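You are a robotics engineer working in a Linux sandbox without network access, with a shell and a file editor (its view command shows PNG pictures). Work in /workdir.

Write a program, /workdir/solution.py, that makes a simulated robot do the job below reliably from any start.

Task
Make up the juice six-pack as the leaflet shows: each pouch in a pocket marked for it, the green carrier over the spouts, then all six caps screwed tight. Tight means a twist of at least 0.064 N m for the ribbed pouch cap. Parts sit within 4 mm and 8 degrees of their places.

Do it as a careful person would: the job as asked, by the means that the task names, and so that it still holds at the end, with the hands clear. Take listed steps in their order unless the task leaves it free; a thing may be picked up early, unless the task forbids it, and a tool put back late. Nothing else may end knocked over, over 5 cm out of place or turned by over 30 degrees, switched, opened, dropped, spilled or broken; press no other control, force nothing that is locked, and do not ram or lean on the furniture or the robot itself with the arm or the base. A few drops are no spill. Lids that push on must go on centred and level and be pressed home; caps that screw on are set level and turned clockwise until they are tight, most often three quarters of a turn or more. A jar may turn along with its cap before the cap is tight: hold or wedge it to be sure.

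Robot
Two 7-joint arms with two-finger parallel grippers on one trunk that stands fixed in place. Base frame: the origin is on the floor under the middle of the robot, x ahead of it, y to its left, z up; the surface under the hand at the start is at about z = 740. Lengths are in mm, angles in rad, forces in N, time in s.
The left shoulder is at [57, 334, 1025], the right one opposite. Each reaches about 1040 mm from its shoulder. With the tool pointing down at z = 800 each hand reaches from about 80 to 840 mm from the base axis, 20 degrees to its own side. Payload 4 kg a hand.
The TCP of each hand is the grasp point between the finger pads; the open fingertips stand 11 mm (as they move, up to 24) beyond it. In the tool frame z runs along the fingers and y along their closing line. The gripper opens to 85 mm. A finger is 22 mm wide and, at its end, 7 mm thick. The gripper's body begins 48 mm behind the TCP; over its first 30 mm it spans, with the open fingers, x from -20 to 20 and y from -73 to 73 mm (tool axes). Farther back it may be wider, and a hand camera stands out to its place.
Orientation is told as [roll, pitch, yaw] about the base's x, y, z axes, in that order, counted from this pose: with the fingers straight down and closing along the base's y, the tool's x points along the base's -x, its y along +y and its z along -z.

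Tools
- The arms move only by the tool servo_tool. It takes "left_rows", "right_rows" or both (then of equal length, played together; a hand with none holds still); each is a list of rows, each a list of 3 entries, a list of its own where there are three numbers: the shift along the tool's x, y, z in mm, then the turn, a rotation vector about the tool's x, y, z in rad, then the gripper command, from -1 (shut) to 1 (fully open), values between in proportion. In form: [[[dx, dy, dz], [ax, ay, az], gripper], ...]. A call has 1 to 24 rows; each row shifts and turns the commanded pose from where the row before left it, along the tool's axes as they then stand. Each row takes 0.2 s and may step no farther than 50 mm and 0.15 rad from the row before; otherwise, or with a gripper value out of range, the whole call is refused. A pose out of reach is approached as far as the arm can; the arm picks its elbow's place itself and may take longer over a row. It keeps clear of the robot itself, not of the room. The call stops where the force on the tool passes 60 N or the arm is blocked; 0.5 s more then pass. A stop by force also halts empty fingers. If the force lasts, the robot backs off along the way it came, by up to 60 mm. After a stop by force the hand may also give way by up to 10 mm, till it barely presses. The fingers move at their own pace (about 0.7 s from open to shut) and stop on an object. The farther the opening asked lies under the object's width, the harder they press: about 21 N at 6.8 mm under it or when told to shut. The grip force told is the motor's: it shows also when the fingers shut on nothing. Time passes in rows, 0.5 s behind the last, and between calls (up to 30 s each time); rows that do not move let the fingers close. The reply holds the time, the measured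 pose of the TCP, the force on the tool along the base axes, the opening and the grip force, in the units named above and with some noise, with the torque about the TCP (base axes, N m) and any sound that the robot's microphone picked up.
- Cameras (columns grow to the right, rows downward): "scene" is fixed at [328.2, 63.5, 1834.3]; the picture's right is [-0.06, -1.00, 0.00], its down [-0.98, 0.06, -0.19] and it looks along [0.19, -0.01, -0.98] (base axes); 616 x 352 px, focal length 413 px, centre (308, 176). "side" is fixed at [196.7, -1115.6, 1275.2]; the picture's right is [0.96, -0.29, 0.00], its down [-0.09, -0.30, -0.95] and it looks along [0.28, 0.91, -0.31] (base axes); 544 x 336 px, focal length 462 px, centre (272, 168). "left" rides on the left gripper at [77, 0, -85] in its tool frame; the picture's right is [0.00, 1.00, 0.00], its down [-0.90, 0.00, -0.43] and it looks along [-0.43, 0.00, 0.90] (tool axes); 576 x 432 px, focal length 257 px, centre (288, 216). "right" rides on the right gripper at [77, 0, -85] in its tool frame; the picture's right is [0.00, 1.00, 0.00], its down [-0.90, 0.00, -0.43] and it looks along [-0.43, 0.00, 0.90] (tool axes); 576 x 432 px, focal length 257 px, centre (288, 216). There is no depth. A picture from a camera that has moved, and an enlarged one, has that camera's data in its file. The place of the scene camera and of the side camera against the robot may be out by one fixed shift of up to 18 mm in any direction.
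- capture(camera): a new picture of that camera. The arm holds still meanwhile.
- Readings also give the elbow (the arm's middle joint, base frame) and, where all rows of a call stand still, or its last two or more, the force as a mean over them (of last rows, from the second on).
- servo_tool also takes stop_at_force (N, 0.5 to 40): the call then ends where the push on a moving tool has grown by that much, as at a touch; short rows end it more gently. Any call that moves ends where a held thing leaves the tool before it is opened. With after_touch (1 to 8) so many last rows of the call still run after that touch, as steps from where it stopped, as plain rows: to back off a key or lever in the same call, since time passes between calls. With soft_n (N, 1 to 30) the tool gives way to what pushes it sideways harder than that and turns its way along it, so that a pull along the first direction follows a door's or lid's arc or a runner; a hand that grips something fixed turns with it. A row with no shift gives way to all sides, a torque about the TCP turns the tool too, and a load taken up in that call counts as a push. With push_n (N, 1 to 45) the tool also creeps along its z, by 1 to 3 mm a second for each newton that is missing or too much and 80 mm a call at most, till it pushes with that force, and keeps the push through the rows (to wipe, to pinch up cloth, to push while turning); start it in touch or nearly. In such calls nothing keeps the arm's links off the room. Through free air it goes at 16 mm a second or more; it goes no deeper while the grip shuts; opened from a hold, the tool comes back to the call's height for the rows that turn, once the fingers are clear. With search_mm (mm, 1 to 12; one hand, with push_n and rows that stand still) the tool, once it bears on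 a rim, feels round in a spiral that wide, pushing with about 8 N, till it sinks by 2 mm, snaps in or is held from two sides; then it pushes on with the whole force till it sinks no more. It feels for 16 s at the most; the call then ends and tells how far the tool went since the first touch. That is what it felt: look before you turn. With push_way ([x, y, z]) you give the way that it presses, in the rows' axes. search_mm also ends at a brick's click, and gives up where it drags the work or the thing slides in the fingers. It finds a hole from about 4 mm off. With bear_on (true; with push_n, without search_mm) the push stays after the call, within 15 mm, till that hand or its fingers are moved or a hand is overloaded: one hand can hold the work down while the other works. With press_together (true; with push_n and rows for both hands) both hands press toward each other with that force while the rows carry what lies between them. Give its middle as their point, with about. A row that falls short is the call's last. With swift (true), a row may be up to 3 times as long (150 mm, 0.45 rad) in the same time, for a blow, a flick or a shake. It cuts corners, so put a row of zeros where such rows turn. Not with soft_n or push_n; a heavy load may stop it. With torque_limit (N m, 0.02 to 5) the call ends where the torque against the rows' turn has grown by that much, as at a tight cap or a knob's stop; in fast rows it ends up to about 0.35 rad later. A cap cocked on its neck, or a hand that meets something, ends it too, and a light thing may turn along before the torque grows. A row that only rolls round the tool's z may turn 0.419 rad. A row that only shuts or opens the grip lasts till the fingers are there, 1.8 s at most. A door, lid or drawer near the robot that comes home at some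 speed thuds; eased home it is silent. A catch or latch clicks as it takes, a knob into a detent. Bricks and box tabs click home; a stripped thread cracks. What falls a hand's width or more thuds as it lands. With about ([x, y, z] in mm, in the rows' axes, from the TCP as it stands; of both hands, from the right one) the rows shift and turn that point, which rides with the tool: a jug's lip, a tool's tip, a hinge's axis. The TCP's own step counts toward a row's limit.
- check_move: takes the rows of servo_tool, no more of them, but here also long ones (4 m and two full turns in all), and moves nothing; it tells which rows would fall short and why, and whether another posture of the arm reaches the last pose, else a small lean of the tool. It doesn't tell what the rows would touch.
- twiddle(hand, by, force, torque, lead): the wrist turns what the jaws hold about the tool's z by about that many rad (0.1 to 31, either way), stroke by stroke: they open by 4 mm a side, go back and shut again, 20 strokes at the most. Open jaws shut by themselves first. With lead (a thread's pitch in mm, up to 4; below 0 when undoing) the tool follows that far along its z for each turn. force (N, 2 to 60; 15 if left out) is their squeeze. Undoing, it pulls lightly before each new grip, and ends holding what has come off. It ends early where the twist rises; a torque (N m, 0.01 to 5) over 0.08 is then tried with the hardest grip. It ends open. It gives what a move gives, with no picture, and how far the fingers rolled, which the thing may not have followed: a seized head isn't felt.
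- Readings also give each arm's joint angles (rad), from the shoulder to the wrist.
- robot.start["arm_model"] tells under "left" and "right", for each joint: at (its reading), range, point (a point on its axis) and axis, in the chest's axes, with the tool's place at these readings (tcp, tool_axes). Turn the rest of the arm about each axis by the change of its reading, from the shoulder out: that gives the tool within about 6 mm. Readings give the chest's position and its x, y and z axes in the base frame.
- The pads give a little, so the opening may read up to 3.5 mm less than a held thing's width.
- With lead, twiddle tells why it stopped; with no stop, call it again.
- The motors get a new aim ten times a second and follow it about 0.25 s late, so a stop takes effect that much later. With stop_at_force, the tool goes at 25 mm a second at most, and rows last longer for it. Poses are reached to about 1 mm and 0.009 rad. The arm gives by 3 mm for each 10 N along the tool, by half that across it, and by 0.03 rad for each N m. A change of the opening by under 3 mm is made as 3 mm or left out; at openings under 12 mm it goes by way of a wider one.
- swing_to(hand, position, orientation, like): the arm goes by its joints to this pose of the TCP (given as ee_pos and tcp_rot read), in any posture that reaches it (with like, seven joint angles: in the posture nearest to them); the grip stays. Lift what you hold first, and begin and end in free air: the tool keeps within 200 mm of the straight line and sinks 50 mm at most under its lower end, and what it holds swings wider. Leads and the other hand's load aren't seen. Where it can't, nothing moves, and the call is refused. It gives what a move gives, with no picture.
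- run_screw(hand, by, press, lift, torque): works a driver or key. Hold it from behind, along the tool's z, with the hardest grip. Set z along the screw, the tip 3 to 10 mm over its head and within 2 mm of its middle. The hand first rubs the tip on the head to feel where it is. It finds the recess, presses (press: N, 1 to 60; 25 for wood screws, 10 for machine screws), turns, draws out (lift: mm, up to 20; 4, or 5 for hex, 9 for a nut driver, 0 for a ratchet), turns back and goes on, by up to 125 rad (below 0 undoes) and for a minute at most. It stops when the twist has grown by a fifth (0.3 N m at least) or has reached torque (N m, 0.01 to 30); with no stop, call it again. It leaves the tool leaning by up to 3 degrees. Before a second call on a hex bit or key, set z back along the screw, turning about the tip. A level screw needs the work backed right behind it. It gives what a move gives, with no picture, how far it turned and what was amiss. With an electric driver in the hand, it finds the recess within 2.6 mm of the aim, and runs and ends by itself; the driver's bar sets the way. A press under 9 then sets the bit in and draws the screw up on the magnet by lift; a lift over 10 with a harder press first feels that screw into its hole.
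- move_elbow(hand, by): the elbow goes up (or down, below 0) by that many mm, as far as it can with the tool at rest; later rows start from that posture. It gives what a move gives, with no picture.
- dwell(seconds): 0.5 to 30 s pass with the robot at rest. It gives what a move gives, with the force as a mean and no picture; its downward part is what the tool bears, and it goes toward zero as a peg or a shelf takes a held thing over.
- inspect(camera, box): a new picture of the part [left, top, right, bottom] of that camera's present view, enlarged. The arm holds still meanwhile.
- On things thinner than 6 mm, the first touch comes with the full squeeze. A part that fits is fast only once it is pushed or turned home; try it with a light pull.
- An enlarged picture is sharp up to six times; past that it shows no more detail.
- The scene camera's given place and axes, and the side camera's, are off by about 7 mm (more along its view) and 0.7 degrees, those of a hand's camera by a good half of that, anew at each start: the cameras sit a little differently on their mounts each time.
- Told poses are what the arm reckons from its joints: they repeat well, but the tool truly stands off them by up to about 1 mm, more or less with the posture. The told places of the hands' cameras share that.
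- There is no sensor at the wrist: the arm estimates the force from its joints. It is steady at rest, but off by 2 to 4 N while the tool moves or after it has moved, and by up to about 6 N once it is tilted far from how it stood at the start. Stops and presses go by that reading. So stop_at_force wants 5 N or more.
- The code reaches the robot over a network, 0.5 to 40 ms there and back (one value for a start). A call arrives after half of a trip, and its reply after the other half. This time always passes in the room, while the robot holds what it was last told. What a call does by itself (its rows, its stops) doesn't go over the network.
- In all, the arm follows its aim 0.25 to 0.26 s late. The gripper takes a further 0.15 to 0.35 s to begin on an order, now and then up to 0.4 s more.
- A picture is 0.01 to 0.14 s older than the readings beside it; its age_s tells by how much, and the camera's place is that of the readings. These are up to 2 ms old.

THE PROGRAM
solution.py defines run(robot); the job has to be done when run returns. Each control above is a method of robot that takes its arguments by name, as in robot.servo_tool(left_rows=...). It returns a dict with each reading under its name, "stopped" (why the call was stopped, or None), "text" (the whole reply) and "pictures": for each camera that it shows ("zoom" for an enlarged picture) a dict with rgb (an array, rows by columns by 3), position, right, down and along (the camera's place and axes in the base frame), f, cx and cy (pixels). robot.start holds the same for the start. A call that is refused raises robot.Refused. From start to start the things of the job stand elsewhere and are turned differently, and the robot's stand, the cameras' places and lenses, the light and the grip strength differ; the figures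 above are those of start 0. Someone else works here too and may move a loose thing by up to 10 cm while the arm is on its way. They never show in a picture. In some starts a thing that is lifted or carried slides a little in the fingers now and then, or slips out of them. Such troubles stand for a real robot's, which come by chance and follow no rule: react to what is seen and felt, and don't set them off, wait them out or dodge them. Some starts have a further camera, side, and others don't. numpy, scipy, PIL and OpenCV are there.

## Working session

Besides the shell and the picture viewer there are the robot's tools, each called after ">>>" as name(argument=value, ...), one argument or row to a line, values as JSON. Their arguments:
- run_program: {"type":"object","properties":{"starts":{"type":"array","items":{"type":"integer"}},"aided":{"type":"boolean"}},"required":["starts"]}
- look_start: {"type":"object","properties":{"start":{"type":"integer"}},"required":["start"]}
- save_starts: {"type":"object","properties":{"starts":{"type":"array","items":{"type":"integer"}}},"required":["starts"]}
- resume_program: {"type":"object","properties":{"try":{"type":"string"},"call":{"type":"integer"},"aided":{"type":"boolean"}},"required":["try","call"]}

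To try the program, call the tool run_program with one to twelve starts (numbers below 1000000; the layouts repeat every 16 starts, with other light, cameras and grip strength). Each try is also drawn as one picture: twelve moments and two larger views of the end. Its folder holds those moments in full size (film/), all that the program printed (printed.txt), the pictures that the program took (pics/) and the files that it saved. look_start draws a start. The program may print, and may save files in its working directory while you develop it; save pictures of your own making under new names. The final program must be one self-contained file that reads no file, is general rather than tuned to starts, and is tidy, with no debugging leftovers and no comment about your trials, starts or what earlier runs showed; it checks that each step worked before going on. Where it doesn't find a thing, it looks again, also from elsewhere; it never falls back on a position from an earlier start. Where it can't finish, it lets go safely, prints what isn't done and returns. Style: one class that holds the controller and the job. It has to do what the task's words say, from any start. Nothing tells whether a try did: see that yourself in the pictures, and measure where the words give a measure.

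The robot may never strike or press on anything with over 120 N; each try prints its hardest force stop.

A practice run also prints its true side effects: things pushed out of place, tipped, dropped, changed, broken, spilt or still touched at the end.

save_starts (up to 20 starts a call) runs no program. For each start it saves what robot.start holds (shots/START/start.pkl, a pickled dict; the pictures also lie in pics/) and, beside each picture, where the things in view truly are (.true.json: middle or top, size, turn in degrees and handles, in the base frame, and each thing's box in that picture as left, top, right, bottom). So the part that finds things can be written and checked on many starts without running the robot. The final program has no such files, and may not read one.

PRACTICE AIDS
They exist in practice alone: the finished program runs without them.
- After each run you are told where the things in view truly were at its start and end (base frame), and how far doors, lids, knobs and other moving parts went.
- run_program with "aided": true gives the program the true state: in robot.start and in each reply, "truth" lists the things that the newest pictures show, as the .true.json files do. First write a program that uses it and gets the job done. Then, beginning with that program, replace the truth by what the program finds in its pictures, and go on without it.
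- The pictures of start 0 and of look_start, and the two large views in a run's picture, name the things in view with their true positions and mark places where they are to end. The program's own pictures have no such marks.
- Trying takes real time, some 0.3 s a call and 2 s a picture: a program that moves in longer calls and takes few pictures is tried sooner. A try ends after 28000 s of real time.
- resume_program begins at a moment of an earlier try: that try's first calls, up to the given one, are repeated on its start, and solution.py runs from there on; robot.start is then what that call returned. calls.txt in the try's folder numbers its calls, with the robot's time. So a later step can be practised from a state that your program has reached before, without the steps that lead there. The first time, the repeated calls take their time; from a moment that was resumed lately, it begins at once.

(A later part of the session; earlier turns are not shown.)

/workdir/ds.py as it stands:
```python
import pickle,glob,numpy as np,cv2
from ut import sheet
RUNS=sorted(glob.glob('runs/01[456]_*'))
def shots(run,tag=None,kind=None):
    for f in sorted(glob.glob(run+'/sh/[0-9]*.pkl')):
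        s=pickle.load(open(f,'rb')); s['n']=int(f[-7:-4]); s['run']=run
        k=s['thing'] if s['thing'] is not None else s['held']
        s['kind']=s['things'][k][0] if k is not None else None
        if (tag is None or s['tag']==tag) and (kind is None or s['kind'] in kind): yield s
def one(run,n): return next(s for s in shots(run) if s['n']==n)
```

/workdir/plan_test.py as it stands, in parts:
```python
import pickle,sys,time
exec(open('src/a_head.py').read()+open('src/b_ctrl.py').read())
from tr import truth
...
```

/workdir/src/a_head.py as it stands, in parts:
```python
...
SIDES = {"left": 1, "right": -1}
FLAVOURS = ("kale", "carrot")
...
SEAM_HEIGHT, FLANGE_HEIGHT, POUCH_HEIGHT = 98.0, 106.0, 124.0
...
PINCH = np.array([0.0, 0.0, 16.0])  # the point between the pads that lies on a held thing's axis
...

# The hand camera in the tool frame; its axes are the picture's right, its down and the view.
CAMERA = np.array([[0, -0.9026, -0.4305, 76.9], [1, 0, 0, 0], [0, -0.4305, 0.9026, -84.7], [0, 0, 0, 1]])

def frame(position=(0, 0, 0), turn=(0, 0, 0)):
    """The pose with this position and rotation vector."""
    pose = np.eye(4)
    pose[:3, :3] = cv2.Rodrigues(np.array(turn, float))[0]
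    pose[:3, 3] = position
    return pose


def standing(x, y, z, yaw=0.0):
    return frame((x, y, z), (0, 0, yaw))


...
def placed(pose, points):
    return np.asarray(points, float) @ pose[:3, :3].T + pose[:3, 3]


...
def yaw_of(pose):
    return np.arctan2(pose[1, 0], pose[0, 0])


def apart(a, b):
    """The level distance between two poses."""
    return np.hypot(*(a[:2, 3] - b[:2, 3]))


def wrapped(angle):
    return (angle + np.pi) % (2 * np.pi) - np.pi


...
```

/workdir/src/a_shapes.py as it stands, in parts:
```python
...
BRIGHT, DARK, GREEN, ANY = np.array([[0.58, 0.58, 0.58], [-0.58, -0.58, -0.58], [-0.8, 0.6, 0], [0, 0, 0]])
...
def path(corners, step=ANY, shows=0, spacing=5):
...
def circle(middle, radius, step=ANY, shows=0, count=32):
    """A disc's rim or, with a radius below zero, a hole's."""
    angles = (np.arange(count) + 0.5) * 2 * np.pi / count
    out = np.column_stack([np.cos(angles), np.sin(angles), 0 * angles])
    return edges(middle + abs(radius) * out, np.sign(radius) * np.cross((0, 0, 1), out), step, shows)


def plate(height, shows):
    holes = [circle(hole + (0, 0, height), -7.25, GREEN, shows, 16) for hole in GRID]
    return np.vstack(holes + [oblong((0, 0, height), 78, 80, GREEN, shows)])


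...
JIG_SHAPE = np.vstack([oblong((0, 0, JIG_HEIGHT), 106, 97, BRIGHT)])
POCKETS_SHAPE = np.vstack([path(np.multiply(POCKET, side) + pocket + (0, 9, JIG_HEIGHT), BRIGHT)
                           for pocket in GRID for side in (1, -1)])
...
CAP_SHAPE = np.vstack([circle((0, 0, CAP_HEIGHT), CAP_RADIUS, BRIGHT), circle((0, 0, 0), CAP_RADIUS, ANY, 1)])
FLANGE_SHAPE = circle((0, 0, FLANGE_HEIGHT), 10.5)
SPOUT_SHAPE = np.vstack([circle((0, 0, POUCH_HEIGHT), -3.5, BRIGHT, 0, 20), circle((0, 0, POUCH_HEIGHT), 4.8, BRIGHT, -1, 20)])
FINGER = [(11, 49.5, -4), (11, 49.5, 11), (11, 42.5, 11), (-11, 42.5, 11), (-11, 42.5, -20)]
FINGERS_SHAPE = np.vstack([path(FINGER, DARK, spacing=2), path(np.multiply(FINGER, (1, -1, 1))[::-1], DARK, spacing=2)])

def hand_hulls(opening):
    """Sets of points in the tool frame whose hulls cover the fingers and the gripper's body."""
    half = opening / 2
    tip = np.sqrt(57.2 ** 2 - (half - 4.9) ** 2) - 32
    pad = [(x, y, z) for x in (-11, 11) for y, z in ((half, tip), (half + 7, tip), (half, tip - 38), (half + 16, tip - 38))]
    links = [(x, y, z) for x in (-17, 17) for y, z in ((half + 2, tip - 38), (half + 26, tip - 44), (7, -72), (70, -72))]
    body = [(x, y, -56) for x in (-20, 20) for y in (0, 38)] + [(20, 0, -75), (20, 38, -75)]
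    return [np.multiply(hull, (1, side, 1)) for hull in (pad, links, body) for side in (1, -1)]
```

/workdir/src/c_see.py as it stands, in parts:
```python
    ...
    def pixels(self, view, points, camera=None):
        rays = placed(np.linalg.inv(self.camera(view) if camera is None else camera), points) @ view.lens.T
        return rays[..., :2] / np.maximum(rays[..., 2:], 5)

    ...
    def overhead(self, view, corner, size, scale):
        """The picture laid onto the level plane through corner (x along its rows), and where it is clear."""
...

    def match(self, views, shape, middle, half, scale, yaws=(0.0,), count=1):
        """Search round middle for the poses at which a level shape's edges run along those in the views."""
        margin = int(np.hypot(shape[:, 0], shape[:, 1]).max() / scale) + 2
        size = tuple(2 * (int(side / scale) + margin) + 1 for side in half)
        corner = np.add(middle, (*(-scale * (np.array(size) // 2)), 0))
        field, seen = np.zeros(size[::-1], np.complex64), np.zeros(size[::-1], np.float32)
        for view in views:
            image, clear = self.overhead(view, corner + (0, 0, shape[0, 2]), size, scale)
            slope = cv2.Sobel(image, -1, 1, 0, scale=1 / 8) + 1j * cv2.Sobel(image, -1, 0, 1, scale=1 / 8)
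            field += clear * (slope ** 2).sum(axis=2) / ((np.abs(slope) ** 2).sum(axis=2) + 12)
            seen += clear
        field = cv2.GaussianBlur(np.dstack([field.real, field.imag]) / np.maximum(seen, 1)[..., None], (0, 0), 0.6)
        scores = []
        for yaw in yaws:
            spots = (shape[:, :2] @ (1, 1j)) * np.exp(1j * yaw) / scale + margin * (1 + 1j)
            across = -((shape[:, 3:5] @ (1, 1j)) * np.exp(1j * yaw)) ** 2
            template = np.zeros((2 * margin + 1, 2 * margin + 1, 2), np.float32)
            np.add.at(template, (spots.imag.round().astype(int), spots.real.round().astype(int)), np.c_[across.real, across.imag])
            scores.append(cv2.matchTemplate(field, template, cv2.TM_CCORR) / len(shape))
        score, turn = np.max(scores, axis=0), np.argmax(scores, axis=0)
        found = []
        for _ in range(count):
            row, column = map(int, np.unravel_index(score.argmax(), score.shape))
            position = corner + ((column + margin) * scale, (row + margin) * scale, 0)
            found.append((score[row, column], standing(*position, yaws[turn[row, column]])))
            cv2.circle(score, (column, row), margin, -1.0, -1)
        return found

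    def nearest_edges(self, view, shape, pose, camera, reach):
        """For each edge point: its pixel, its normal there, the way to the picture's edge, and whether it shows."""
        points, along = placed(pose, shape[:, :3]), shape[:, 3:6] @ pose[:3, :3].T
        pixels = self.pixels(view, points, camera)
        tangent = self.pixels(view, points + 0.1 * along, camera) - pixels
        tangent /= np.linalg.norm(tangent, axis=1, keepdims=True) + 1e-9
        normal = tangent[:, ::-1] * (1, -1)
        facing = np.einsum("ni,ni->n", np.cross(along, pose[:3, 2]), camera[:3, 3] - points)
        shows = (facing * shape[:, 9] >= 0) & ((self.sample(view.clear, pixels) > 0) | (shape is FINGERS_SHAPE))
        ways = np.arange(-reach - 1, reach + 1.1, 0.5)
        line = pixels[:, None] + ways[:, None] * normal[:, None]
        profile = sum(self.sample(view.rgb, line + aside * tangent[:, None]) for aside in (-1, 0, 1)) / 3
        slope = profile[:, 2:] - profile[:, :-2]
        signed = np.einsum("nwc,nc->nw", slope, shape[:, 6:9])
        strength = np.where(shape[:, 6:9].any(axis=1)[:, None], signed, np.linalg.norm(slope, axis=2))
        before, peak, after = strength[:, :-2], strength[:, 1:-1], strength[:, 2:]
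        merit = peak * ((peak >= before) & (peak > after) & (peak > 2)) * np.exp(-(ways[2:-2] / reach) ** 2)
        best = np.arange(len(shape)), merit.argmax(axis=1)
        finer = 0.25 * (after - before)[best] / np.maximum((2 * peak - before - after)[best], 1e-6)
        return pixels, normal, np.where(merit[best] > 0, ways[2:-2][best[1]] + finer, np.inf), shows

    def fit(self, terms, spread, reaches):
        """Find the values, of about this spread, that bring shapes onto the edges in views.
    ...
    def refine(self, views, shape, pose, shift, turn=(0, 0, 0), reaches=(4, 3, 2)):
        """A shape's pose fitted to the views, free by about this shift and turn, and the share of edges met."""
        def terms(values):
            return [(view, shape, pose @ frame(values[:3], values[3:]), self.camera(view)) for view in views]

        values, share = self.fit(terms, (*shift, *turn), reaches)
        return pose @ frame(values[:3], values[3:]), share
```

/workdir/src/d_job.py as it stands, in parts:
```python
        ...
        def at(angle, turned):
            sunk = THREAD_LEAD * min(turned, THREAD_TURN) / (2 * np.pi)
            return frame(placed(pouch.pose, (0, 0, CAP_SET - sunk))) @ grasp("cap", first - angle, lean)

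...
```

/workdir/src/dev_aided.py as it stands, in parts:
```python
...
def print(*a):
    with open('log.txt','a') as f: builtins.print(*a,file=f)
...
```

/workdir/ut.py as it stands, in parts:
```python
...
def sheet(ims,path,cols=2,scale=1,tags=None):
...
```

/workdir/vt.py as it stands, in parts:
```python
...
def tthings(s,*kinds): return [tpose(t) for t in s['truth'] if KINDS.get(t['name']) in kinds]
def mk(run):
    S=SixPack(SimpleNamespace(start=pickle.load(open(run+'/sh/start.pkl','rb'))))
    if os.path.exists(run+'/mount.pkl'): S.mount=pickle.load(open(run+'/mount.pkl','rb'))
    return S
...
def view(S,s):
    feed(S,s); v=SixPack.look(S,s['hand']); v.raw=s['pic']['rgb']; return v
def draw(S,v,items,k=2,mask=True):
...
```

```bash
cd /workdir && python3 - <<'E'
import re
s=open('src/a_shapes.py').read()
a=s.index('FINGER = [(11, 49.5'); b=s.index('\n\n\ndef hand_hulls')
s=s[:a]+'''FINGER = [[(11, 49, 7.2), (11, 43, 7.2)], [(8, 42.85, 11), (-10, 42.85, 11)], [(-11, 42.8, 8), (-11, 42.8, -20)]]
FINGERS_SHAPE = np.vstack([path(np.multiply(line, (1, side, 1))[::side], DARK, spacing=1.5) for line in FINGER for side in (1, -1)])'''+s[b:]
open('src/a_shapes.py','w').write(s)
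s=open('src/a_head.py').read()
a=s.index('# The hand camera in the tool frame'); b=s.index('\n\ndef frame')
s=s[:a].rstrip()+'\n'+s[b:]
open('src/a_head.py','w').write(s)
E
cat > q.py <<'E'
from vt import *
RR=[r for r in RUNS if not r.endswith('015_start13')]
def ff(S,sv,st):
    M=frame(st)
    x,sh=S.fit(lambda x:[(v,FINGERS_SHAPE,v.tool,v.told@M@frame(x)) for v in sv],[4,4,4],(16,8,4,2))
    return x+st,sh
for run in RR:
    S=mk(run); A=list(shots(run))[:4]
    for h in SIDES:
        sv=[view(S,s) for s in A if s['hand']==h]
        t=time.time(); r=[ff(S,sv,np.array([x,y,0.])) for x in (0,-5,5) for y in (0,-5,5)]
        b=max(r,key=lambda a:a[1])
        one=[max([ff(S,[v],np.array([x,y,0.])) for x in (0,-5,5) for y in (0,-5,5)],key=lambda a:a[1])[0]-b[0] for v in sv]
        print(run[5:],h[0],b[0],round(b[1],2),'n ok',sum(np.linalg.norm(a[0]-b[0])<.5 for a in r),np.linalg.norm(r[0][0]-b[0])<.5,one,round(time.time()-t,2))
E
python3 q.py 2>&1 | sed 's/array//g'
```

```text
014_start1 l [ 2.72  1.14 -6.37] 0.84 n ok 6 True [([ 0.01, -0.09, -0.42]), ([-0.  ,  0.03,  0.1 ])] 0.15
014_start1 r [-1.04  2.92 -8.93] 0.84 n ok 6 True [([-0.04, -0.13, -0.19]), ([-0.01,  0.04,  0.19])] 0.14
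015_start0 l [-1.52  1.26  5.2 ] 0.89 n ok 7 True [([-0.02, -0.37, -0.01]), ([0.01, 0.06, 0.  ])] 0.12
015_start0 r [-4.16  1.77  4.97] 0.55 n ok 2 False [([  6.61,  -7.46, -21.04]), ([ 3.33, -3.57, -9.52])] 0.13
015_start2 l [-3.75 -1.02  4.16] 0.81 n ok 6 True [([ 0.16, -0.2 ,  0.07]), ([-0.08, -0.02,  0.14])] 0.16
015_start2 r [ 3.38 -4.09  2.21] 0.68 n ok 5 True [([-0.63, -0.49, -3.08]), ([-0.03,  0.06,  0.05])] 0.1
015_start6 l [ 1.29 -0.71 -0.84] 0.74 n ok 7 True [([-0.16,  0.15, -0.71]), ([0.17, 0.27, 0.31])] 0.1
015_start6 r [ 6.48  1.45 -2.54] 0.66 n ok 4 True [([ 0.43, -8.48, -2.91]), ([-0.02,  0.01,  0.04])] 0.1
016_start10 l [ 2.5  -2.6   1.72] 0.8 n ok 6 True [([-0.21, -0.17, -0.54]), ([ 0.03, -0.01,  0.04])] 0.09
016_start10 r [-0.24  1.72 -4.17] 0.84 n ok 9 True [([0.  , 0.12, 0.12]), ([ 0.02, -0.12,  0.05])] 0.09
016_start11 l [ 1.4   2.62 -5.04] 0.86 n ok 8 True [([-0.07,  0.14,  0.24]), ([ 0.03, -0.09, -0.07])] 0.2
016_start11 r [ 4.54 -1.12 -0.68] 0.87 n ok 6 True [([-0.26, -0.1 , -0.54]), ([ 0.04, -0.02, -0.02])] 0.2
016_start12 l [-2.74 -0.28  6.38] 0.84 n ok 6 True [([ 0.07,  0.03, -0.34]), ([-0.02, -0.04,  0.14])] 0.2
016_start12 r [ 1.79  4.19 -4.85] 0.76 n ok 5 True [([-0.24, -0.32,  0.33]), ([ 0.13,  0.06, -0.03])] 0.2
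016_start13 l [-1.32 -0.16 -3.62] 0.81 n ok 8 True [([ 0.32, -0.11,  0.2 ]), ([-0.08,  0.02,  0.15])] 0.2
016_start13 r [-1.95 -1.66  1.35] 0.76 n ok 7 True [([ 0.17, -0.12, -0.31]), ([-0.03,  0.08, -0.04])] 0.21
016_start14 l [-4.72 -3.57 -4.85] 0.8 n ok 5 True [([ 0.04,  0.04, -0.11]), ([-0.07,  0.18,  0.08])] 0.2
016_start14 r [ 1.64 -2.01 -1.38] 0.71 n ok 6 True [([-0.09, -0.07, -0.29]), ([ 0.95, -0.86, -2.53])] 0.2
016_start15 l [-0.35  0.35  0.35] 0.76 n ok 8 True [([-0.05, -0.05,  0.02]), ([ 0.03,  0.16, -0.2 ])] 0.2
016_start15 r [ 1.48 -0.22  4.22] 0.66 n ok 8 True [([ 0.04,  0.07, -0.1 ]), ([ 1.02, -1.55, -3.15])] 0.19
016_start3 l [ 1.4   3.48 -3.1 ] 0.86 n ok 8 True [([ 0.17,  0.13, -0.13]), ([-0.09, -0.02,  0.  ])] 0.19
016_start3 r [-3.15 -0.91 -3.  ] 0.61 n ok 6 True [([ 0.23, -0.09,  0.6 ]), ([ 1.54, -1.58, -4.96])] 0.2
016_start4 l [ 1.14 -1.53  1.24] 0.61 n ok 5 True [([0.28, 0.  , 0.03]), ([-0.06, -0.81,  1.95])] 0.2
016_start4 r [ 3.55  0.83 -0.32] 0.84 n ok 6 True [([ 0.01, -0.23,  0.63]), ([-0.01,  0.24, -0.56])] 0.2
016_start5 l [-1.74  0.67  2.73] 0.82 n ok 6 True [([ 0.08, -0.04,  0.09]), ([-0.02,  0.03,  0.  ])] 0.19
016_start5 r [-4.12 -0.09  8.73] 0.75 n ok 4 True [([-0.2 ,  0.26, -0.12]), ([0.06, 0.  , 0.02])] 0.19
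016_start7 l [0.52 3.53 2.7 ] 0.71 n ok 8 True [([-0.47, -0.05, -0.38]), ([ 0.06, -0.07, -0.06])] 0.21
016_start7 r [6.18 0.33 2.64] 0.9 n ok 4 True [([-0.03, -0.08,  0.28]), ([ 0.02,  0.03, -0.11])] 0.18
016_start8 l [-1.19  0.45 -0.47] 0.84 n ok 7 True [([ 0.  ,  0.05, -0.31]), ([-0.05, -0.16,  0.38])] 0.16
016_start8 r [-0.68  6.53 -1.98] 0.79 n ok 5 True [([ 0.01,  0.03, -0.18]), ([ 0.01, -0.26,  0.59])] 0.1
016_start9 l [-0.8  -4.26  1.56] 0.82 n ok 8 True [([ 0.01,  0.01, -0.  ]), ([-0.01,  0.01, -0.01])] 0.1
016_start9 r [-0.5  -2.99 -1.87] 0.61 n ok 6 True [([0.08, 0.06, 0.1 ]), ([-0.03, -0.  ,  0.09])] 0.1
```

```bash
cd /workdir && cat > q.py <<'E'
from vt import *
RR=[r for r in RUNS if not r.endswith('015_start13')]
ims=[]
for run in RR[:12]:
    S=mk(run); V=[view(S,s) for s in list(shots(run))[:4]]
    L=[S.overhead(v,np.array([250,-550,740.]),(190,330),4) for v in V]
    a=np.array([np.where(c[...,None],i,np.nan) for i,c in L])
    m=np.nan_to_num(np.nanmean(a,0))
    ims.append(m.transpose(1,0,2)[::-1,::-1])
sheet(ims,'v/a.png',3,1.8,[r[5:] for r in RR])
E
python3 q.py 2>/dev/null
```

```text
(no output)
```

View /workdir/v/a.png

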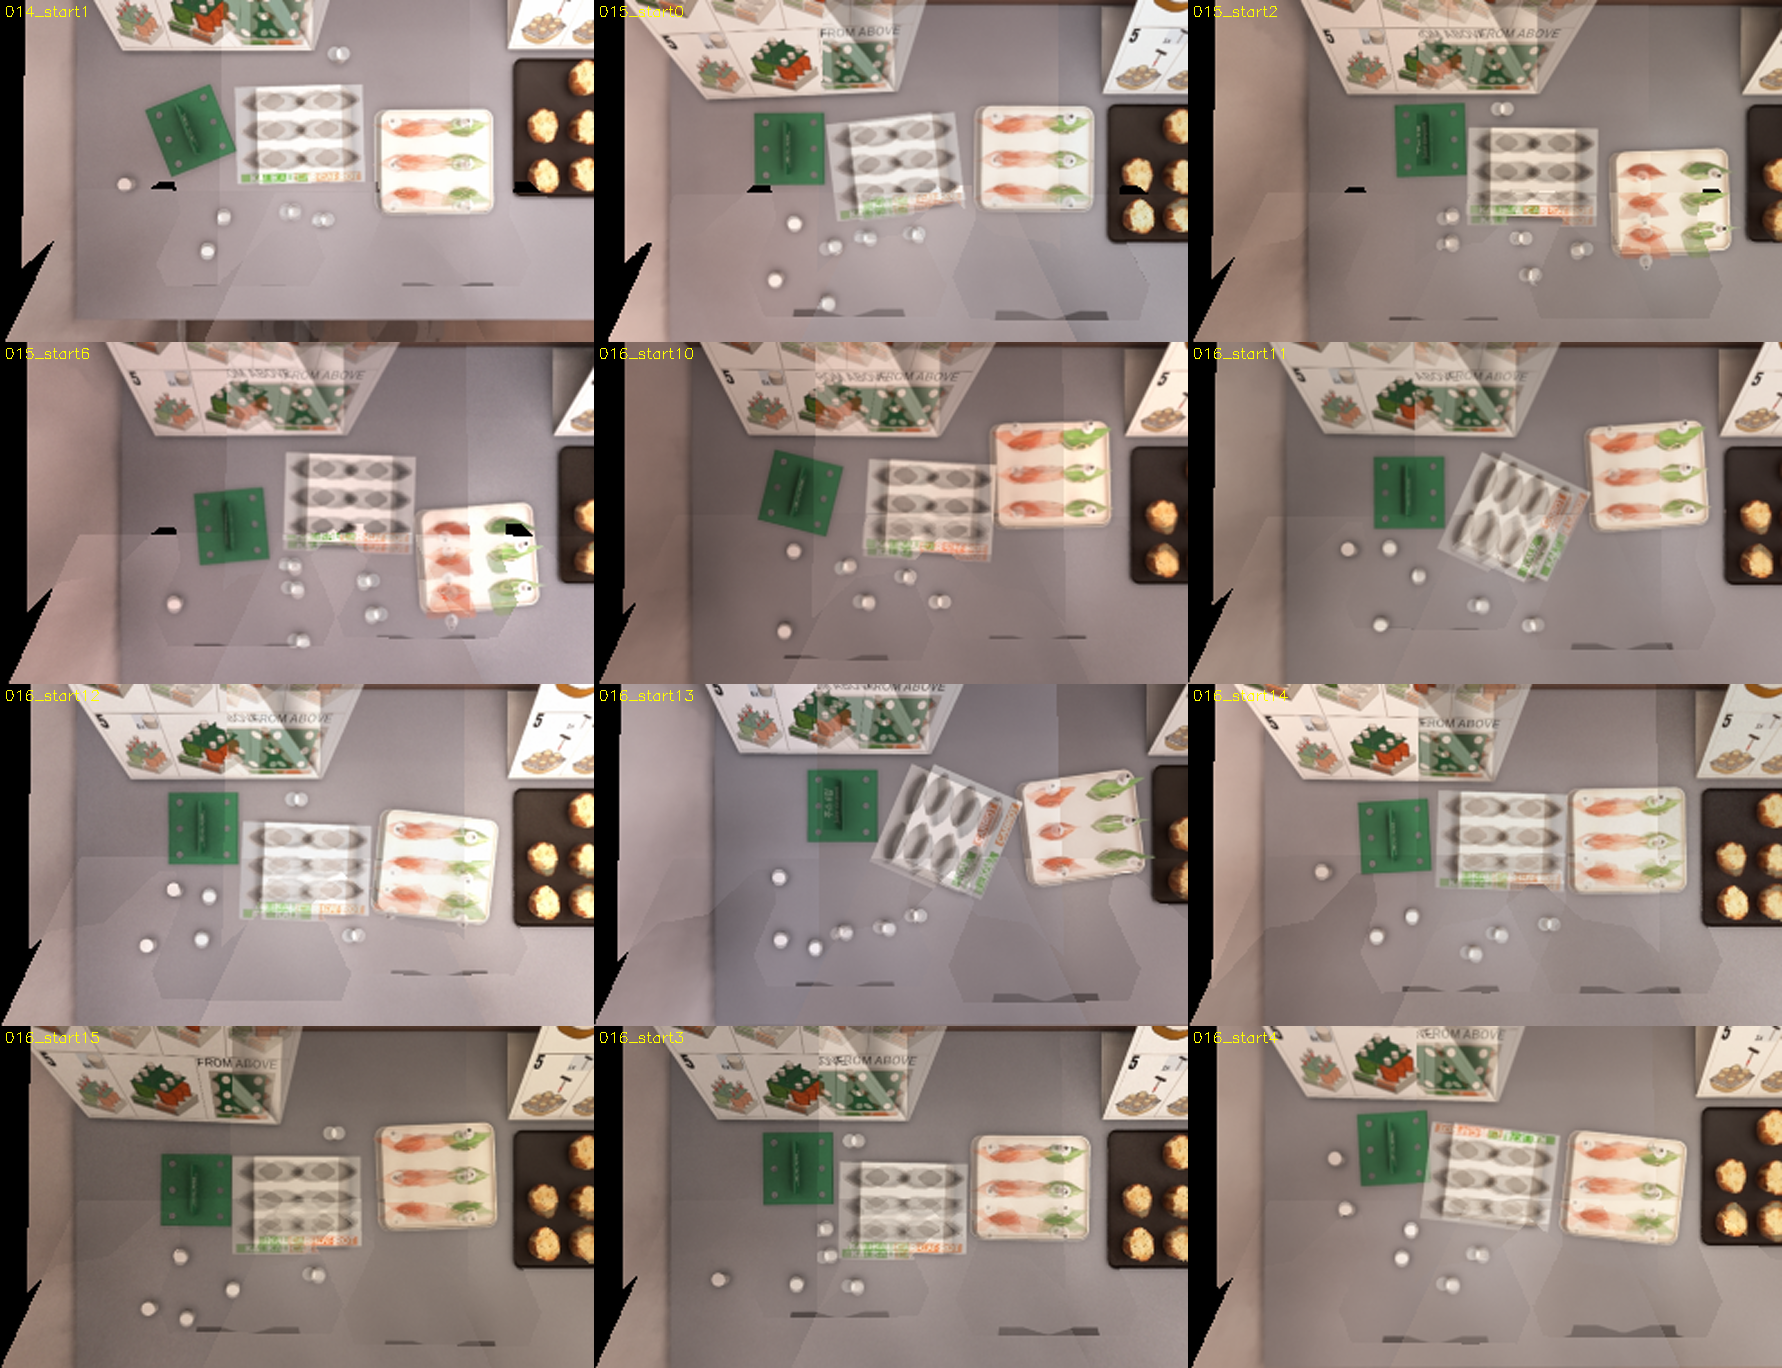

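```bash
cd /workdir && python3 - <<'E'
s=open('src/a_shapes.py').read()
s=s.replace("body = [(x, y, -56) for x in (-20, 20) for y in (0, 38)] + [(20, 0, -75), (20, 38, -75)]","body = [(x, y, z) for x, z in ((-20, -50), (22, -52), (22, -75)) for y in (0, 38)]")
s=s.replace("SPOUT_SHAPE =","SEAM_SHAPE = np.vstack([path([(14 * side, 0, SEAM_HEIGHT), (43 * side, 0, SEAM_HEIGHT)], spacing=2) for side in (1, -1)])\nSPOUT_SHAPE =")
open('src/a_shapes.py','w').write(s)
E
cat > q.py <<'E'
from vt import *
RR=[r for r in RUNS if not r.endswith('015_start13')]
for run in RR:
    S=mk(run); A=list(shots(run))[:4]; V=[view(S,s) for s in A]
    T=lambda *k:list({tuple(p[:3,3]):p for s in A for p in tthings(s,*k)}.values())
    t=time.time(); mid=(620,50,740); half=(340,560)
    out=run[5:]
    for name,shape,yaws in (('jig',np.vstack([JIG_SHAPE,POCKETS_SHAPE]),np.radians(np.arange(0,360,3))),('carrier',plate(3,0),np.radians(np.arange(0,180,3)))):
        f=S.match(V,shape,mid,half,4 if name=='jig' else 3,yaws,2); p=T(name)[0]
        out+=f' | {name} {f[0][0]:.2f} {f[1][0]:.2f} d={apart(f[0][1],p):.0f} {np.degrees(wrapped(yaw_of(f[0][1])-yaw_of(p))):.0f}'
    print(out,round(time.time()-t,1))
    for name,shape,z,ks in (('cap',CAP_SHAPE[:32],0,('cap',)),('pouch',FLANGE_SHAPE,4,FLAVOURS)):
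        f=S.match(V,shape,(620,50,740+z),half,1.5,count=14); P=T(*ks)
        print('    ',name,len(P),' '.join(f'{sc:.2f}'+('*' if min(apart(q,p) for p in P)<5 else '') for sc,q in f),round(time.time()-t,1))
E
python3 q.py
```

```text
014_start1 | jig 0.85 0.34 d=1 1 | carrier 0.84 0.28 d=2 179 2.2
     cap 6 0.98* 0.97* 0.97* 0.97* 0.97* 0.96* 0.63 0.57 0.54 0.50 0.50 0.50 0.49 0.49 2.4
     pouch 6 0.94 0.94 0.87 0.76 0.70 0.70* 0.69* 0.69* 0.63 0.61 0.59 0.58 0.58 0.54 2.6
015_start0 | jig 0.86 0.34 d=2 -1 | carrier 0.88 0.31 d=1 179 2.2
     cap 6 0.98* 0.97* 0.97* 0.97* 0.95* 0.95* 0.84 0.69 0.55 0.54 0.53 0.50 0.50 0.49 2.4
     pouch 6 0.97 0.96 0.83* 0.80* 0.73 0.72* 0.66 0.66 0.63* 0.63 0.62 0.60* 0.59 0.58 2.7
015_start2 | jig 0.86 0.34 d=1 1 | carrier 0.83 0.30 d=1 -179 2.2
     cap 6 0.98* 0.98* 0.98* 0.97* 0.97* 0.97* 0.57 0.50 0.49 0.48 0.48 0.47 0.44 0.42 2.4
     pouch 6 0.91 0.88 0.82 0.72* 0.68* 0.63* 0.54 0.54 0.53 0.51 0.51 0.51* 0.51 0.50 2.6
015_start6 | jig 0.85 0.32 d=2 -1 | carrier 0.84 0.29 d=1 -179 2.2
     cap 6 0.98* 0.98* 0.98* 0.97* 0.97* 0.97* 0.57 0.55 0.48 0.47 0.47 0.45 0.44 0.43 2.4
     pouch 6 0.85 0.69 0.67 0.67* 0.59 0.53* 0.53 0.53 0.53 0.53* 0.52* 0.52 0.52 0.50 2.6
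016_start10 | jig 0.87 0.37 d=1 1 | carrier 0.83 0.32 d=0 179 2.2
     cap 6 0.98* 0.98* 0.98* 0.98* 0.97* 0.97* 0.73 0.66 0.58 0.48 0.47 0.45 0.45 0.45 2.4
     pouch 6 0.96 0.76* 0.68* 0.65* 0.62* 0.61* 0.56 0.55 0.54 0.53 0.52 0.52* 0.49 0.49 2.6
016_start11 | jig 0.83 0.37 d=1 1 | carrier 0.86 0.33 d=1 -180 2.1
     cap 6 0.98* 0.98* 0.98* 0.97* 0.97* 0.97* 0.69 0.60 0.56 0.56 0.52 0.47 0.46 0.46 2.4
     pouch 6 0.97 0.96 0.95 0.75* 0.73 0.65* 0.64* 0.63* 0.61 0.57 0.57* 0.55* 0.54 0.53 2.6
016_start12 | jig 0.84 0.32 d=2 -1 | carrier 0.89 0.31 d=1 -180 2.2
     cap 6 0.98* 0.97* 0.97* 0.97* 0.97* 0.97* 0.77 0.55 0.54 0.52 0.51 0.47 0.47 0.46 2.4
     pouch 6 0.86 0.80* 0.75* 0.75 0.70 0.65* 0.60* 0.59 0.59 0.57* 0.56 0.55 0.53* 0.53 2.6
016_start13 | jig 0.83 0.35 d=2 -1 | carrier 0.89 0.34 d=0 -180 2.2
     cap 6 0.98* 0.97* 0.97* 0.97* 0.97* 0.97* 0.68 0.66 0.59 0.45 0.44 0.44 0.43 0.42 2.4
     pouch 6 0.78 0.77* 0.76 0.75* 0.63* 0.59* 0.59 0.59 0.58* 0.53 0.51 0.50 0.50 0.50 2.6
016_start14 | jig 0.85 0.33 d=2 -1 | carrier 0.87 0.29 d=2 -180 2.2
     cap 6 0.98* 0.97* 0.97* 0.97* 0.97* 0.96* 0.73 0.67 0.56 0.52 0.50 0.49 0.46 0.46 2.4
     pouch 6 0.85 0.76 0.74* 0.71* 0.68 0.64* 0.64* 0.61 0.61* 0.59 0.58* 0.58 0.55 0.53 2.6
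016_start15 | jig 0.87 0.33 d=0 0 | carrier 0.85 0.30 d=1 -179 2.2
     cap 6 0.98* 0.98* 0.97* 0.97* 0.97* 0.96* 0.70 0.58 0.57 0.54 0.52 0.51 0.50 0.49 2.4
     pouch 6 0.96 0.95 0.79* 0.78* 0.71 0.68* 0.67* 0.61* 0.61* 0.61 0.60 0.55 0.55 0.54 2.6
016_start3 | jig 0.84 0.35 d=2 1 | carrier 0.84 0.29 d=2 179 2.1
     cap 6 0.98* 0.98* 0.97* 0.97* 0.97* 0.96* 0.72 0.54 0.52 0.50 0.49 0.47 0.46 0.45 2.4
     pouch 6 0.96 0.96 0.95 0.93 0.71* 0.66 0.64* 0.61* 0.57* 0.56 0.54* 0.53* 0.53 0.52 2.6
016_start4 | jig 0.85 0.34 d=1 1 | carrier 0.82 0.35 d=2 -180 2.1
     cap 6 0.98* 0.98* 0.98* 0.97* 0.97* 0.96* 0.67 0.60 0.52 0.51 0.51 0.51 0.47 0.47 2.4
     pouch 6 0.96 0.94 0.77 0.68* 0.67* 0.66 0.65 0.64* 0.61 0.59 0.58 0.55* 0.55 0.55 2.6
016_start5 | jig 0.85 0.35 d=2 1 | carrier 0.83 0.34 d=1 179 2.4
     cap 6 0.98* 0.98* 0.97* 0.97* 0.97* 0.96* 0.70 0.70 0.51 0.48 0.47 0.43 0.43 0.42 2.7
     pouch 6 0.81 0.76 0.75* 0.74* 0.72* 0.67 0.67* 0.66* 0.63 0.59* 0.58 0.55 0.54 0.53 2.9
016_start7 | jig 0.86 0.33 d=1 0 | carrier 0.79 0.31 d=2 -179 2.4
     cap 6 0.98* 0.98* 0.97* 0.97* 0.97* 0.97* 0.60 0.52 0.49 0.47 0.47 0.45 0.45 0.45 2.7
     pouch 6 0.97 0.96 0.95 0.77* 0.68* 0.64* 0.64* 0.60 0.60* 0.60* 0.57 0.54 0.53 0.51 2.9
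016_start8 | jig 0.84 0.33 d=2 0 | carrier 0.85 0.33 d=1 -1 2.4
     cap 6 0.98* 0.97* 0.97* 0.97* 0.96* 0.95* 0.61 0.56 0.53 0.52 0.50 0.49 0.49 0.47 2.7
     pouch 6 0.97 0.96 0.95 0.95 0.95 0.78 0.71* 0.70* 0.69* 0.67 0.66* 0.65 0.63 0.62 2.9
016_start9 | jig 0.85 0.34 d=1 1 | carrier 0.83 0.32 d=0 -179 2.4
     cap 6 0.98* 0.97* 0.97* 0.96* 0.96* 0.95* 0.71 0.50 0.48 0.44 0.44 0.43 0.42 0.42 2.7
     pouch 6 0.73 0.71* 0.70* 0.57* 0.54 0.52 0.51 0.51 0.50 0.49 0.49 0.49 0.49 0.48 2.9
```

```bash
cd /workdir && cat > q.py <<'E'
from vt import *
RR=[r for r in RUNS if not r.endswith('015_start13')]
ims=[]
for run in RR[:16:2]:
    S=mk(run); A=list(shots(run))[:4]; V=[view(S,s) for s in A]
    P=np.array([p[:3,3] for p in tthings(A[3],*FLAVOURS)]).mean(0)
    for v in (V[3],V[1]):
        i,c=S.overhead(v,P+(-130,-130,102),(433,433),0.6)
        ims.append((i*c[...,None]).transpose(1,0,2)[::-1,::-1])
sheet(ims,'v/a.png',4,0.9)
E
python3 q.py 2>/dev/null
```

```text
(no output)
```

View /workdir/v/a.png

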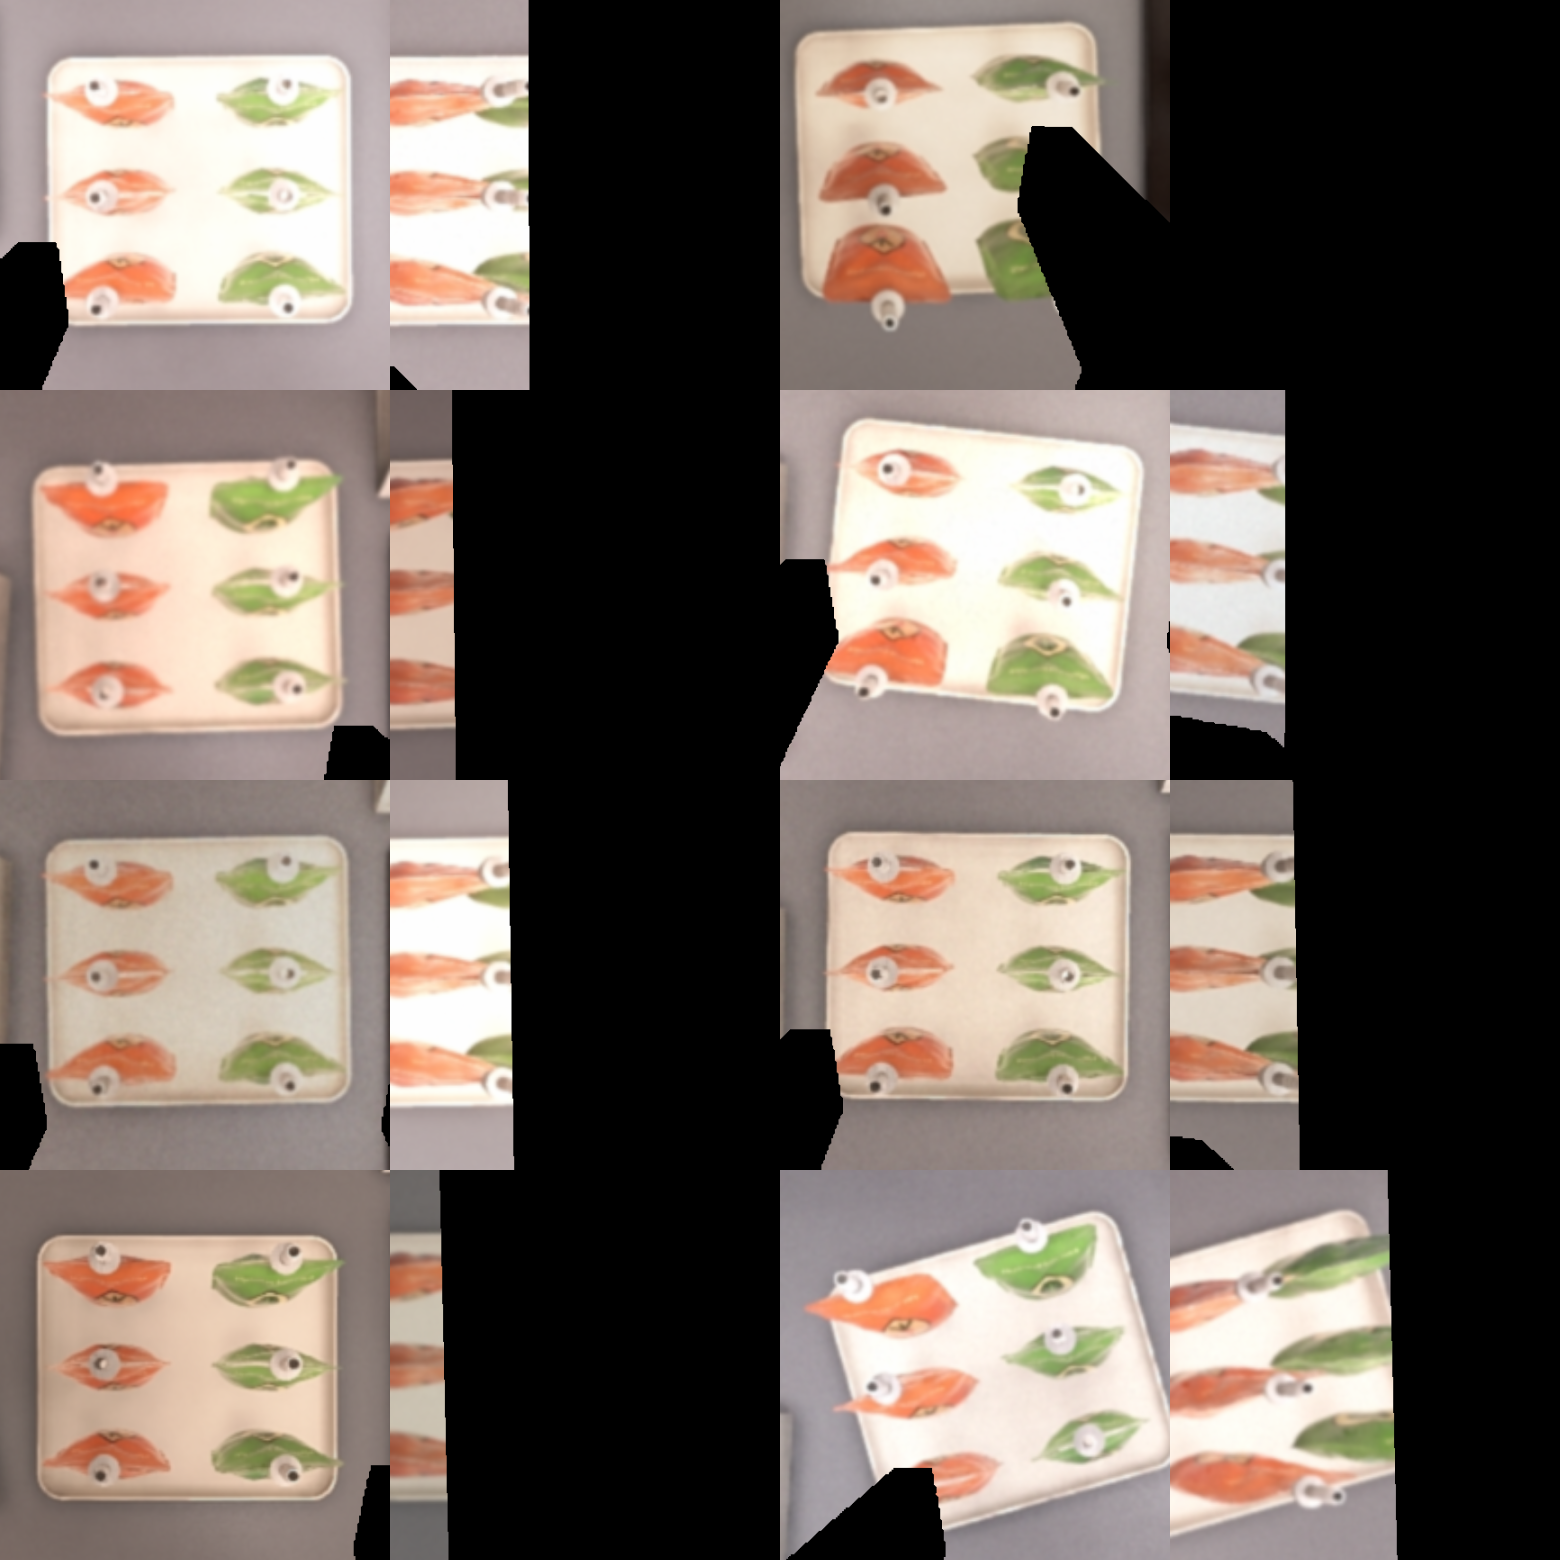

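```bash
cd /workdir && python3 - <<'E'
s=open('src/c_see.py').read()
a=s.index('    def match('); b=s.index('    def nearest_edges')
s=s[:a]+'''    def grain(self, views, corner, size, scale):
        """Which way the views' edges run on a level plane, as doubled angles, so that their sign drops out."""
        field, seen = np.zeros(size[::-1], np.complex64), np.zeros(size[::-1], np.float32)
        for view in views:
            image, clear = self.overhead(view, corner, size, scale)
            slope = cv2.Sobel(image, -1, 1, 0, scale=1 / 8) + 1j * cv2.Sobel(image, -1, 0, 1, scale=1 / 8)
            field += clear * (slope ** 2).sum(axis=2) / ((np.abs(slope) ** 2).sum(axis=2) + 4 * scale + 2)
            seen += clear
        return cv2.GaussianBlur(np.dstack([field.real, field.imag]) / np.maximum(seen, 1)[..., None], (0, 0), 0.6)

    def match(self, views, shape, middle, half, scale, yaws=(0.0,), count=1):
        """Search round middle for the upright poses at which a shape's edges run along those in the views."""
        margin = int(np.hypot(shape[:, 0], shape[:, 1]).max() / scale) + 2
        size = tuple(2 * (int(side / scale) + margin) + 1 for side in half)
        corner = np.add(middle, (*(-scale * (np.array(size) // 2)), 0))
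        scores = np.zeros((len(yaws), size[1] - 2 * margin, size[0] - 2 * margin), np.float32)
        for height in np.unique(shape[:, 2]):
            level = shape[shape[:, 2] == height]
            field = self.grain(views, corner + (0, 0, height), size, scale)
            for score, yaw in zip(scores, yaws):
                spots = (level[:, :2] @ (1, 1j)) * np.exp(1j * yaw) / scale + (margin + 0.5) * (1 + 1j)
                across = -((level[:, 3:5] @ (1, 1j)) * np.exp(1j * yaw)) ** 2
                template = np.zeros((2 * margin + 1, 2 * margin + 1, 2), np.float32)
                np.add.at(template, (spots.imag.astype(int), spots.real.astype(int)), np.c_[across.real, across.imag])
                score += cv2.matchTemplate(field, template, cv2.TM_CCORR) / len(shape)
        score, turn = scores.max(axis=0), scores.argmax(axis=0)
        found = []
        for _ in range(count):
            row, column = map(int, np.unravel_index(score.argmax(), score.shape))
            position = corner + ((column + margin) * scale, (row + margin) * scale, 0)
            found.append((score[row, column], standing(*position, yaws[turn[row, column]])))
            cv2.circle(score, (column, row), int(20 / scale), -1.0, -1)
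        return found

'''+s[b:]
open('src/c_see.py','w').write(s)
E
cat > q.py <<'E'
from vt import *
RR=[r for r in RUNS if not r.endswith('015_start13')]
SH=np.vstack([FLANGE_SHAPE,SEAM_SHAPE[::2],circle((0,0,124),-3.5,count=12)])
for run in RR:
    S=mk(run); A=list(shots(run))[:4]; V=[view(S,s) for s in A]
    T=lambda *k:list({tuple(p[:3,3]):p for s in A for p in tthings(s,*k)}.values())
    t=time.time(); mid=(620,50,740); half=(340,560)
    f=S.match(V,SH,(620,50,744),half,1.5,np.radians(np.arange(0,180,5)),count=14); P=T(*FLAVOURS)
    def e(q):
        p=min(P,key=lambda p:apart(p,q))
        return f'*{apart(p,q):.0f},{np.degrees(wrapped(2*(yaw_of(p)-yaw_of(q)))/2):.0f}' if apart(p,q)<8 else ''
    print(run[5:],len(P),' '.join(f'{sc:.2f}'+e(q) for sc,q in f),round(time.time()-t,1))
E
python3 q.py
```

```text
014_start1 6 0.79*1,-1 0.59*3,-3 0.59*0,4 0.58*1,-2 0.57*2,1 0.55 0.52*1,-2 0.50 0.48 0.46 0.44 0.43 0.42 0.41 6.2
015_start0 6 0.72*1,3 0.69*1,2 0.68*1,-3 0.66*2,-4 0.65*2,0 0.62*1,-2 0.52 0.51 0.46 0.44 0.43 0.41 0.41 0.41 5.8
015_start2 6 0.69*1,-1 0.68*1,-1 0.67*0,2 0.56*0,3 0.53 0.52 0.48 0.46 0.42*0,0 0.40 0.39 0.38 0.38 0.37 5.7
015_start6 6 0.64*1,-1 0.58*0,-3 0.57*0,-4 0.56*1,-3 0.56*1,-4 0.47 0.44 0.41 0.40 0.40 0.39 0.39 0.39 0.38 5.7
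016_start10 6 0.64*1,-3 0.63*2,-5 0.62*1,4 0.60*1,0 0.57*1,-2 0.52 0.51*0,-1 0.48 0.42 0.37 0.37 0.37 0.36 0.36 5.7
016_start11 6 0.70*1,-1 0.69*1,-3 0.63*1,2 0.59*0,0 0.56*1,-4 0.55*2,1 0.55 0.49 0.49 0.47 0.46 0.40 0.39 0.38 5.7
016_start12 6 0.72*0,-1 0.69*1,-4 0.69*1,-3 0.66*1,0 0.63*1,1 0.59*1,-3 0.47 0.44 0.43 0.38 0.38 0.38 0.38 0.38 4.8
016_start13 6 0.73*1,-1 0.67*1,-8 0.65*2,-2 0.62*0,0 0.61*1,4 0.47 0.46 0.46 0.44*2,0 0.38 0.38 0.38 0.38 0.37 3.9
016_start14 6 0.71*0,-1 0.68*0,-2 0.66*1,-3 0.64*1,-4 0.62*1,-6 0.60*0,-2 0.46 0.45 0.44 0.43 0.43 0.41 0.41 0.40 5.9
016_start15 6 0.76*0,0 0.75*0,-6 0.69*1,-3 0.66*0,-1 0.66*0,-2 0.58*2,-5 0.48 0.47 0.43 0.43 0.40 0.40 0.39 0.39 5.7
016_start3 6 0.67*1,-3 0.63*2,1 0.62*2,2 0.59*1,-1 0.59*1,0 0.59 0.58*0,-4 0.56 0.52 0.46 0.43 0.43 0.40 0.38 3.9
016_start4 6 0.65*2,-6 0.63*2,-3 0.62*1,-5 0.59*0,-4 0.58*2,-3 0.53 0.51*1,1 0.48 0.46 0.43 0.43 0.42 0.40 0.40 3.7
016_start5 6 0.73*1,2 0.70*1,-2 0.68*1,-4 0.66*1,-5 0.60*0,-7 0.56*0,-3 0.48 0.48 0.42 0.41 0.39 0.39 0.38 0.37 3.7
016_start7 6 0.68*1,-2 0.67*2,-3 0.66*0,0 0.65*1,2 0.59*1,-2 0.59*2,1 0.54 0.53 0.50 0.45 0.39 0.38 0.37 0.37 3.7
016_start8 6 0.72*0,3 0.69*0,-3 0.61*0,-1 0.60*1,-2 0.58 0.55 0.53 0.53*0,-6 0.50 0.50*0,1 0.49 0.49 0.48 0.46 4.8
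016_start9 6 0.67*2,2 0.65*2,-3 0.65*3,0 0.47*2,-2 0.45*3,1 0.42 0.41*4,-2 0.41 0.41 0.38 0.37 0.37 0.36 0.36 3.5
```

```bash
cd /workdir && cat > q.py <<'E'
from vt import *
RR=[r for r in RUNS if not r.endswith('015_start13')]
SH=np.vstack([FLANGE_SHAPE,SEAM_SHAPE[::2],circle((0,0,124),-3.5,count=12)])
rng=np.random.default_rng(0); R={}; ims=[]
for run in RR[::2]:
    S=mk(run); A=list(shots(run))
    for i,s in enumerate(A):
        if s['tag']!='locate' or s['kind'] not in FLAVOURS: continue
        k,P,seat=s['things'][s['thing']]; v=view(S,s)
        T=min(tthings(s,k),key=lambda p:apart(p,P))
        G=T@standing(*rng.normal(0,3,2),0,rng.normal(0,.05))
        (sc,q),=S.match([v],SH,G[:3,3],(15,15),0.8,yaw_of(G)+np.radians(np.arange(-12,13,2)))
        r,sh=S.refine([v],FLANGE_SHAPE,q,(2,2,0))
        r2,sh2=S.refine([v],SEAM_SHAPE,r,(0,0,0),(0,0,.05))
        dy=lambda q:np.degrees(wrapped(2*(yaw_of(q)-yaw_of(T)))/2)
        key='seat' if seat else 'hover' if placed(v.tool,PINCH)[2]>T[2,3]+140 else 'low'
        R.setdefault(key,[]).append((sc,apart(q,T),dy(q),apart(r,T),sh,dy(r2),sh2))
        if len(ims)<24 and rng.random()<.2:
            c=S.pixels(v,placed(T,[(0,0,106)]))[0]*2; x,y=c.astype(int)
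            im=draw(S,v,[(FLANGE_SHAPE,r),(SEAM_SHAPE,T)],2); ims.append(im[max(y-170,0):y+170,max(x-220,0):x+220])
for k,a in R.items():
    a=np.array(a); print(k,len(a)); print(np.percentile(a,[0,5,25,50,75,95,100],axis=0))
sheet(ims[:16],'v/a.png',4,1)
E
python3 q.py
```

```text
hover 49
[[ 0.56  0.07 -5.75  0.11  0.75 -6.17  0.25]
 [ 0.59  0.24 -1.72  0.16  0.75 -2.08  0.44]
 [ 0.64  0.58 -0.34  0.48  0.84  1.6   0.65]
 [ 0.7   0.79  0.88  0.64  0.88  2.53  0.76]
 [ 0.77  1.05  2.55  0.94  0.94  3.08  0.84]
 [ 0.79  1.57  5.7   1.32  1.    4.67  0.95]
 [ 0.82  2.16 11.41  1.5   1.   10.92  1.  ]]
low 49
[[ 0.52  0.16 -2.26  0.12  0.75 -2.83  0.25]
 [ 0.55  0.21 -1.48  0.25  0.78 -1.03  0.37]
 [ 0.61  0.44 -0.24  0.36  0.84  1.46  0.73]
 [ 0.67  0.68  0.83  0.63  0.88  1.85  0.81]
 [ 0.72  0.98  2.1   0.86  0.94  2.47  0.88]
 [ 0.78  1.45  3.98  1.23  1.    4.1   0.94]
 [ 0.8   2.17  9.72  1.66  1.    9.92  1.  ]]
seat 48
[[ 0.45  0.18 -7.79  0.07  0.62 -7.02  0.38]
 [ 0.51  0.38 -2.6   0.25  0.75 -1.98  0.44]
 [ 0.6   0.54 -0.59  0.46  0.81  0.22  0.62]
 [ 0.66  0.67  0.51  0.66  0.88  1.59  0.74]
 [ 0.71  0.93  1.31  0.94  0.91  2.31  0.84]
 [ 0.78  1.23  3.94  1.38  0.97  3.09  0.98]
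 [ 0.8   1.63  4.61  1.49  1.    3.5   1.  ]]
```

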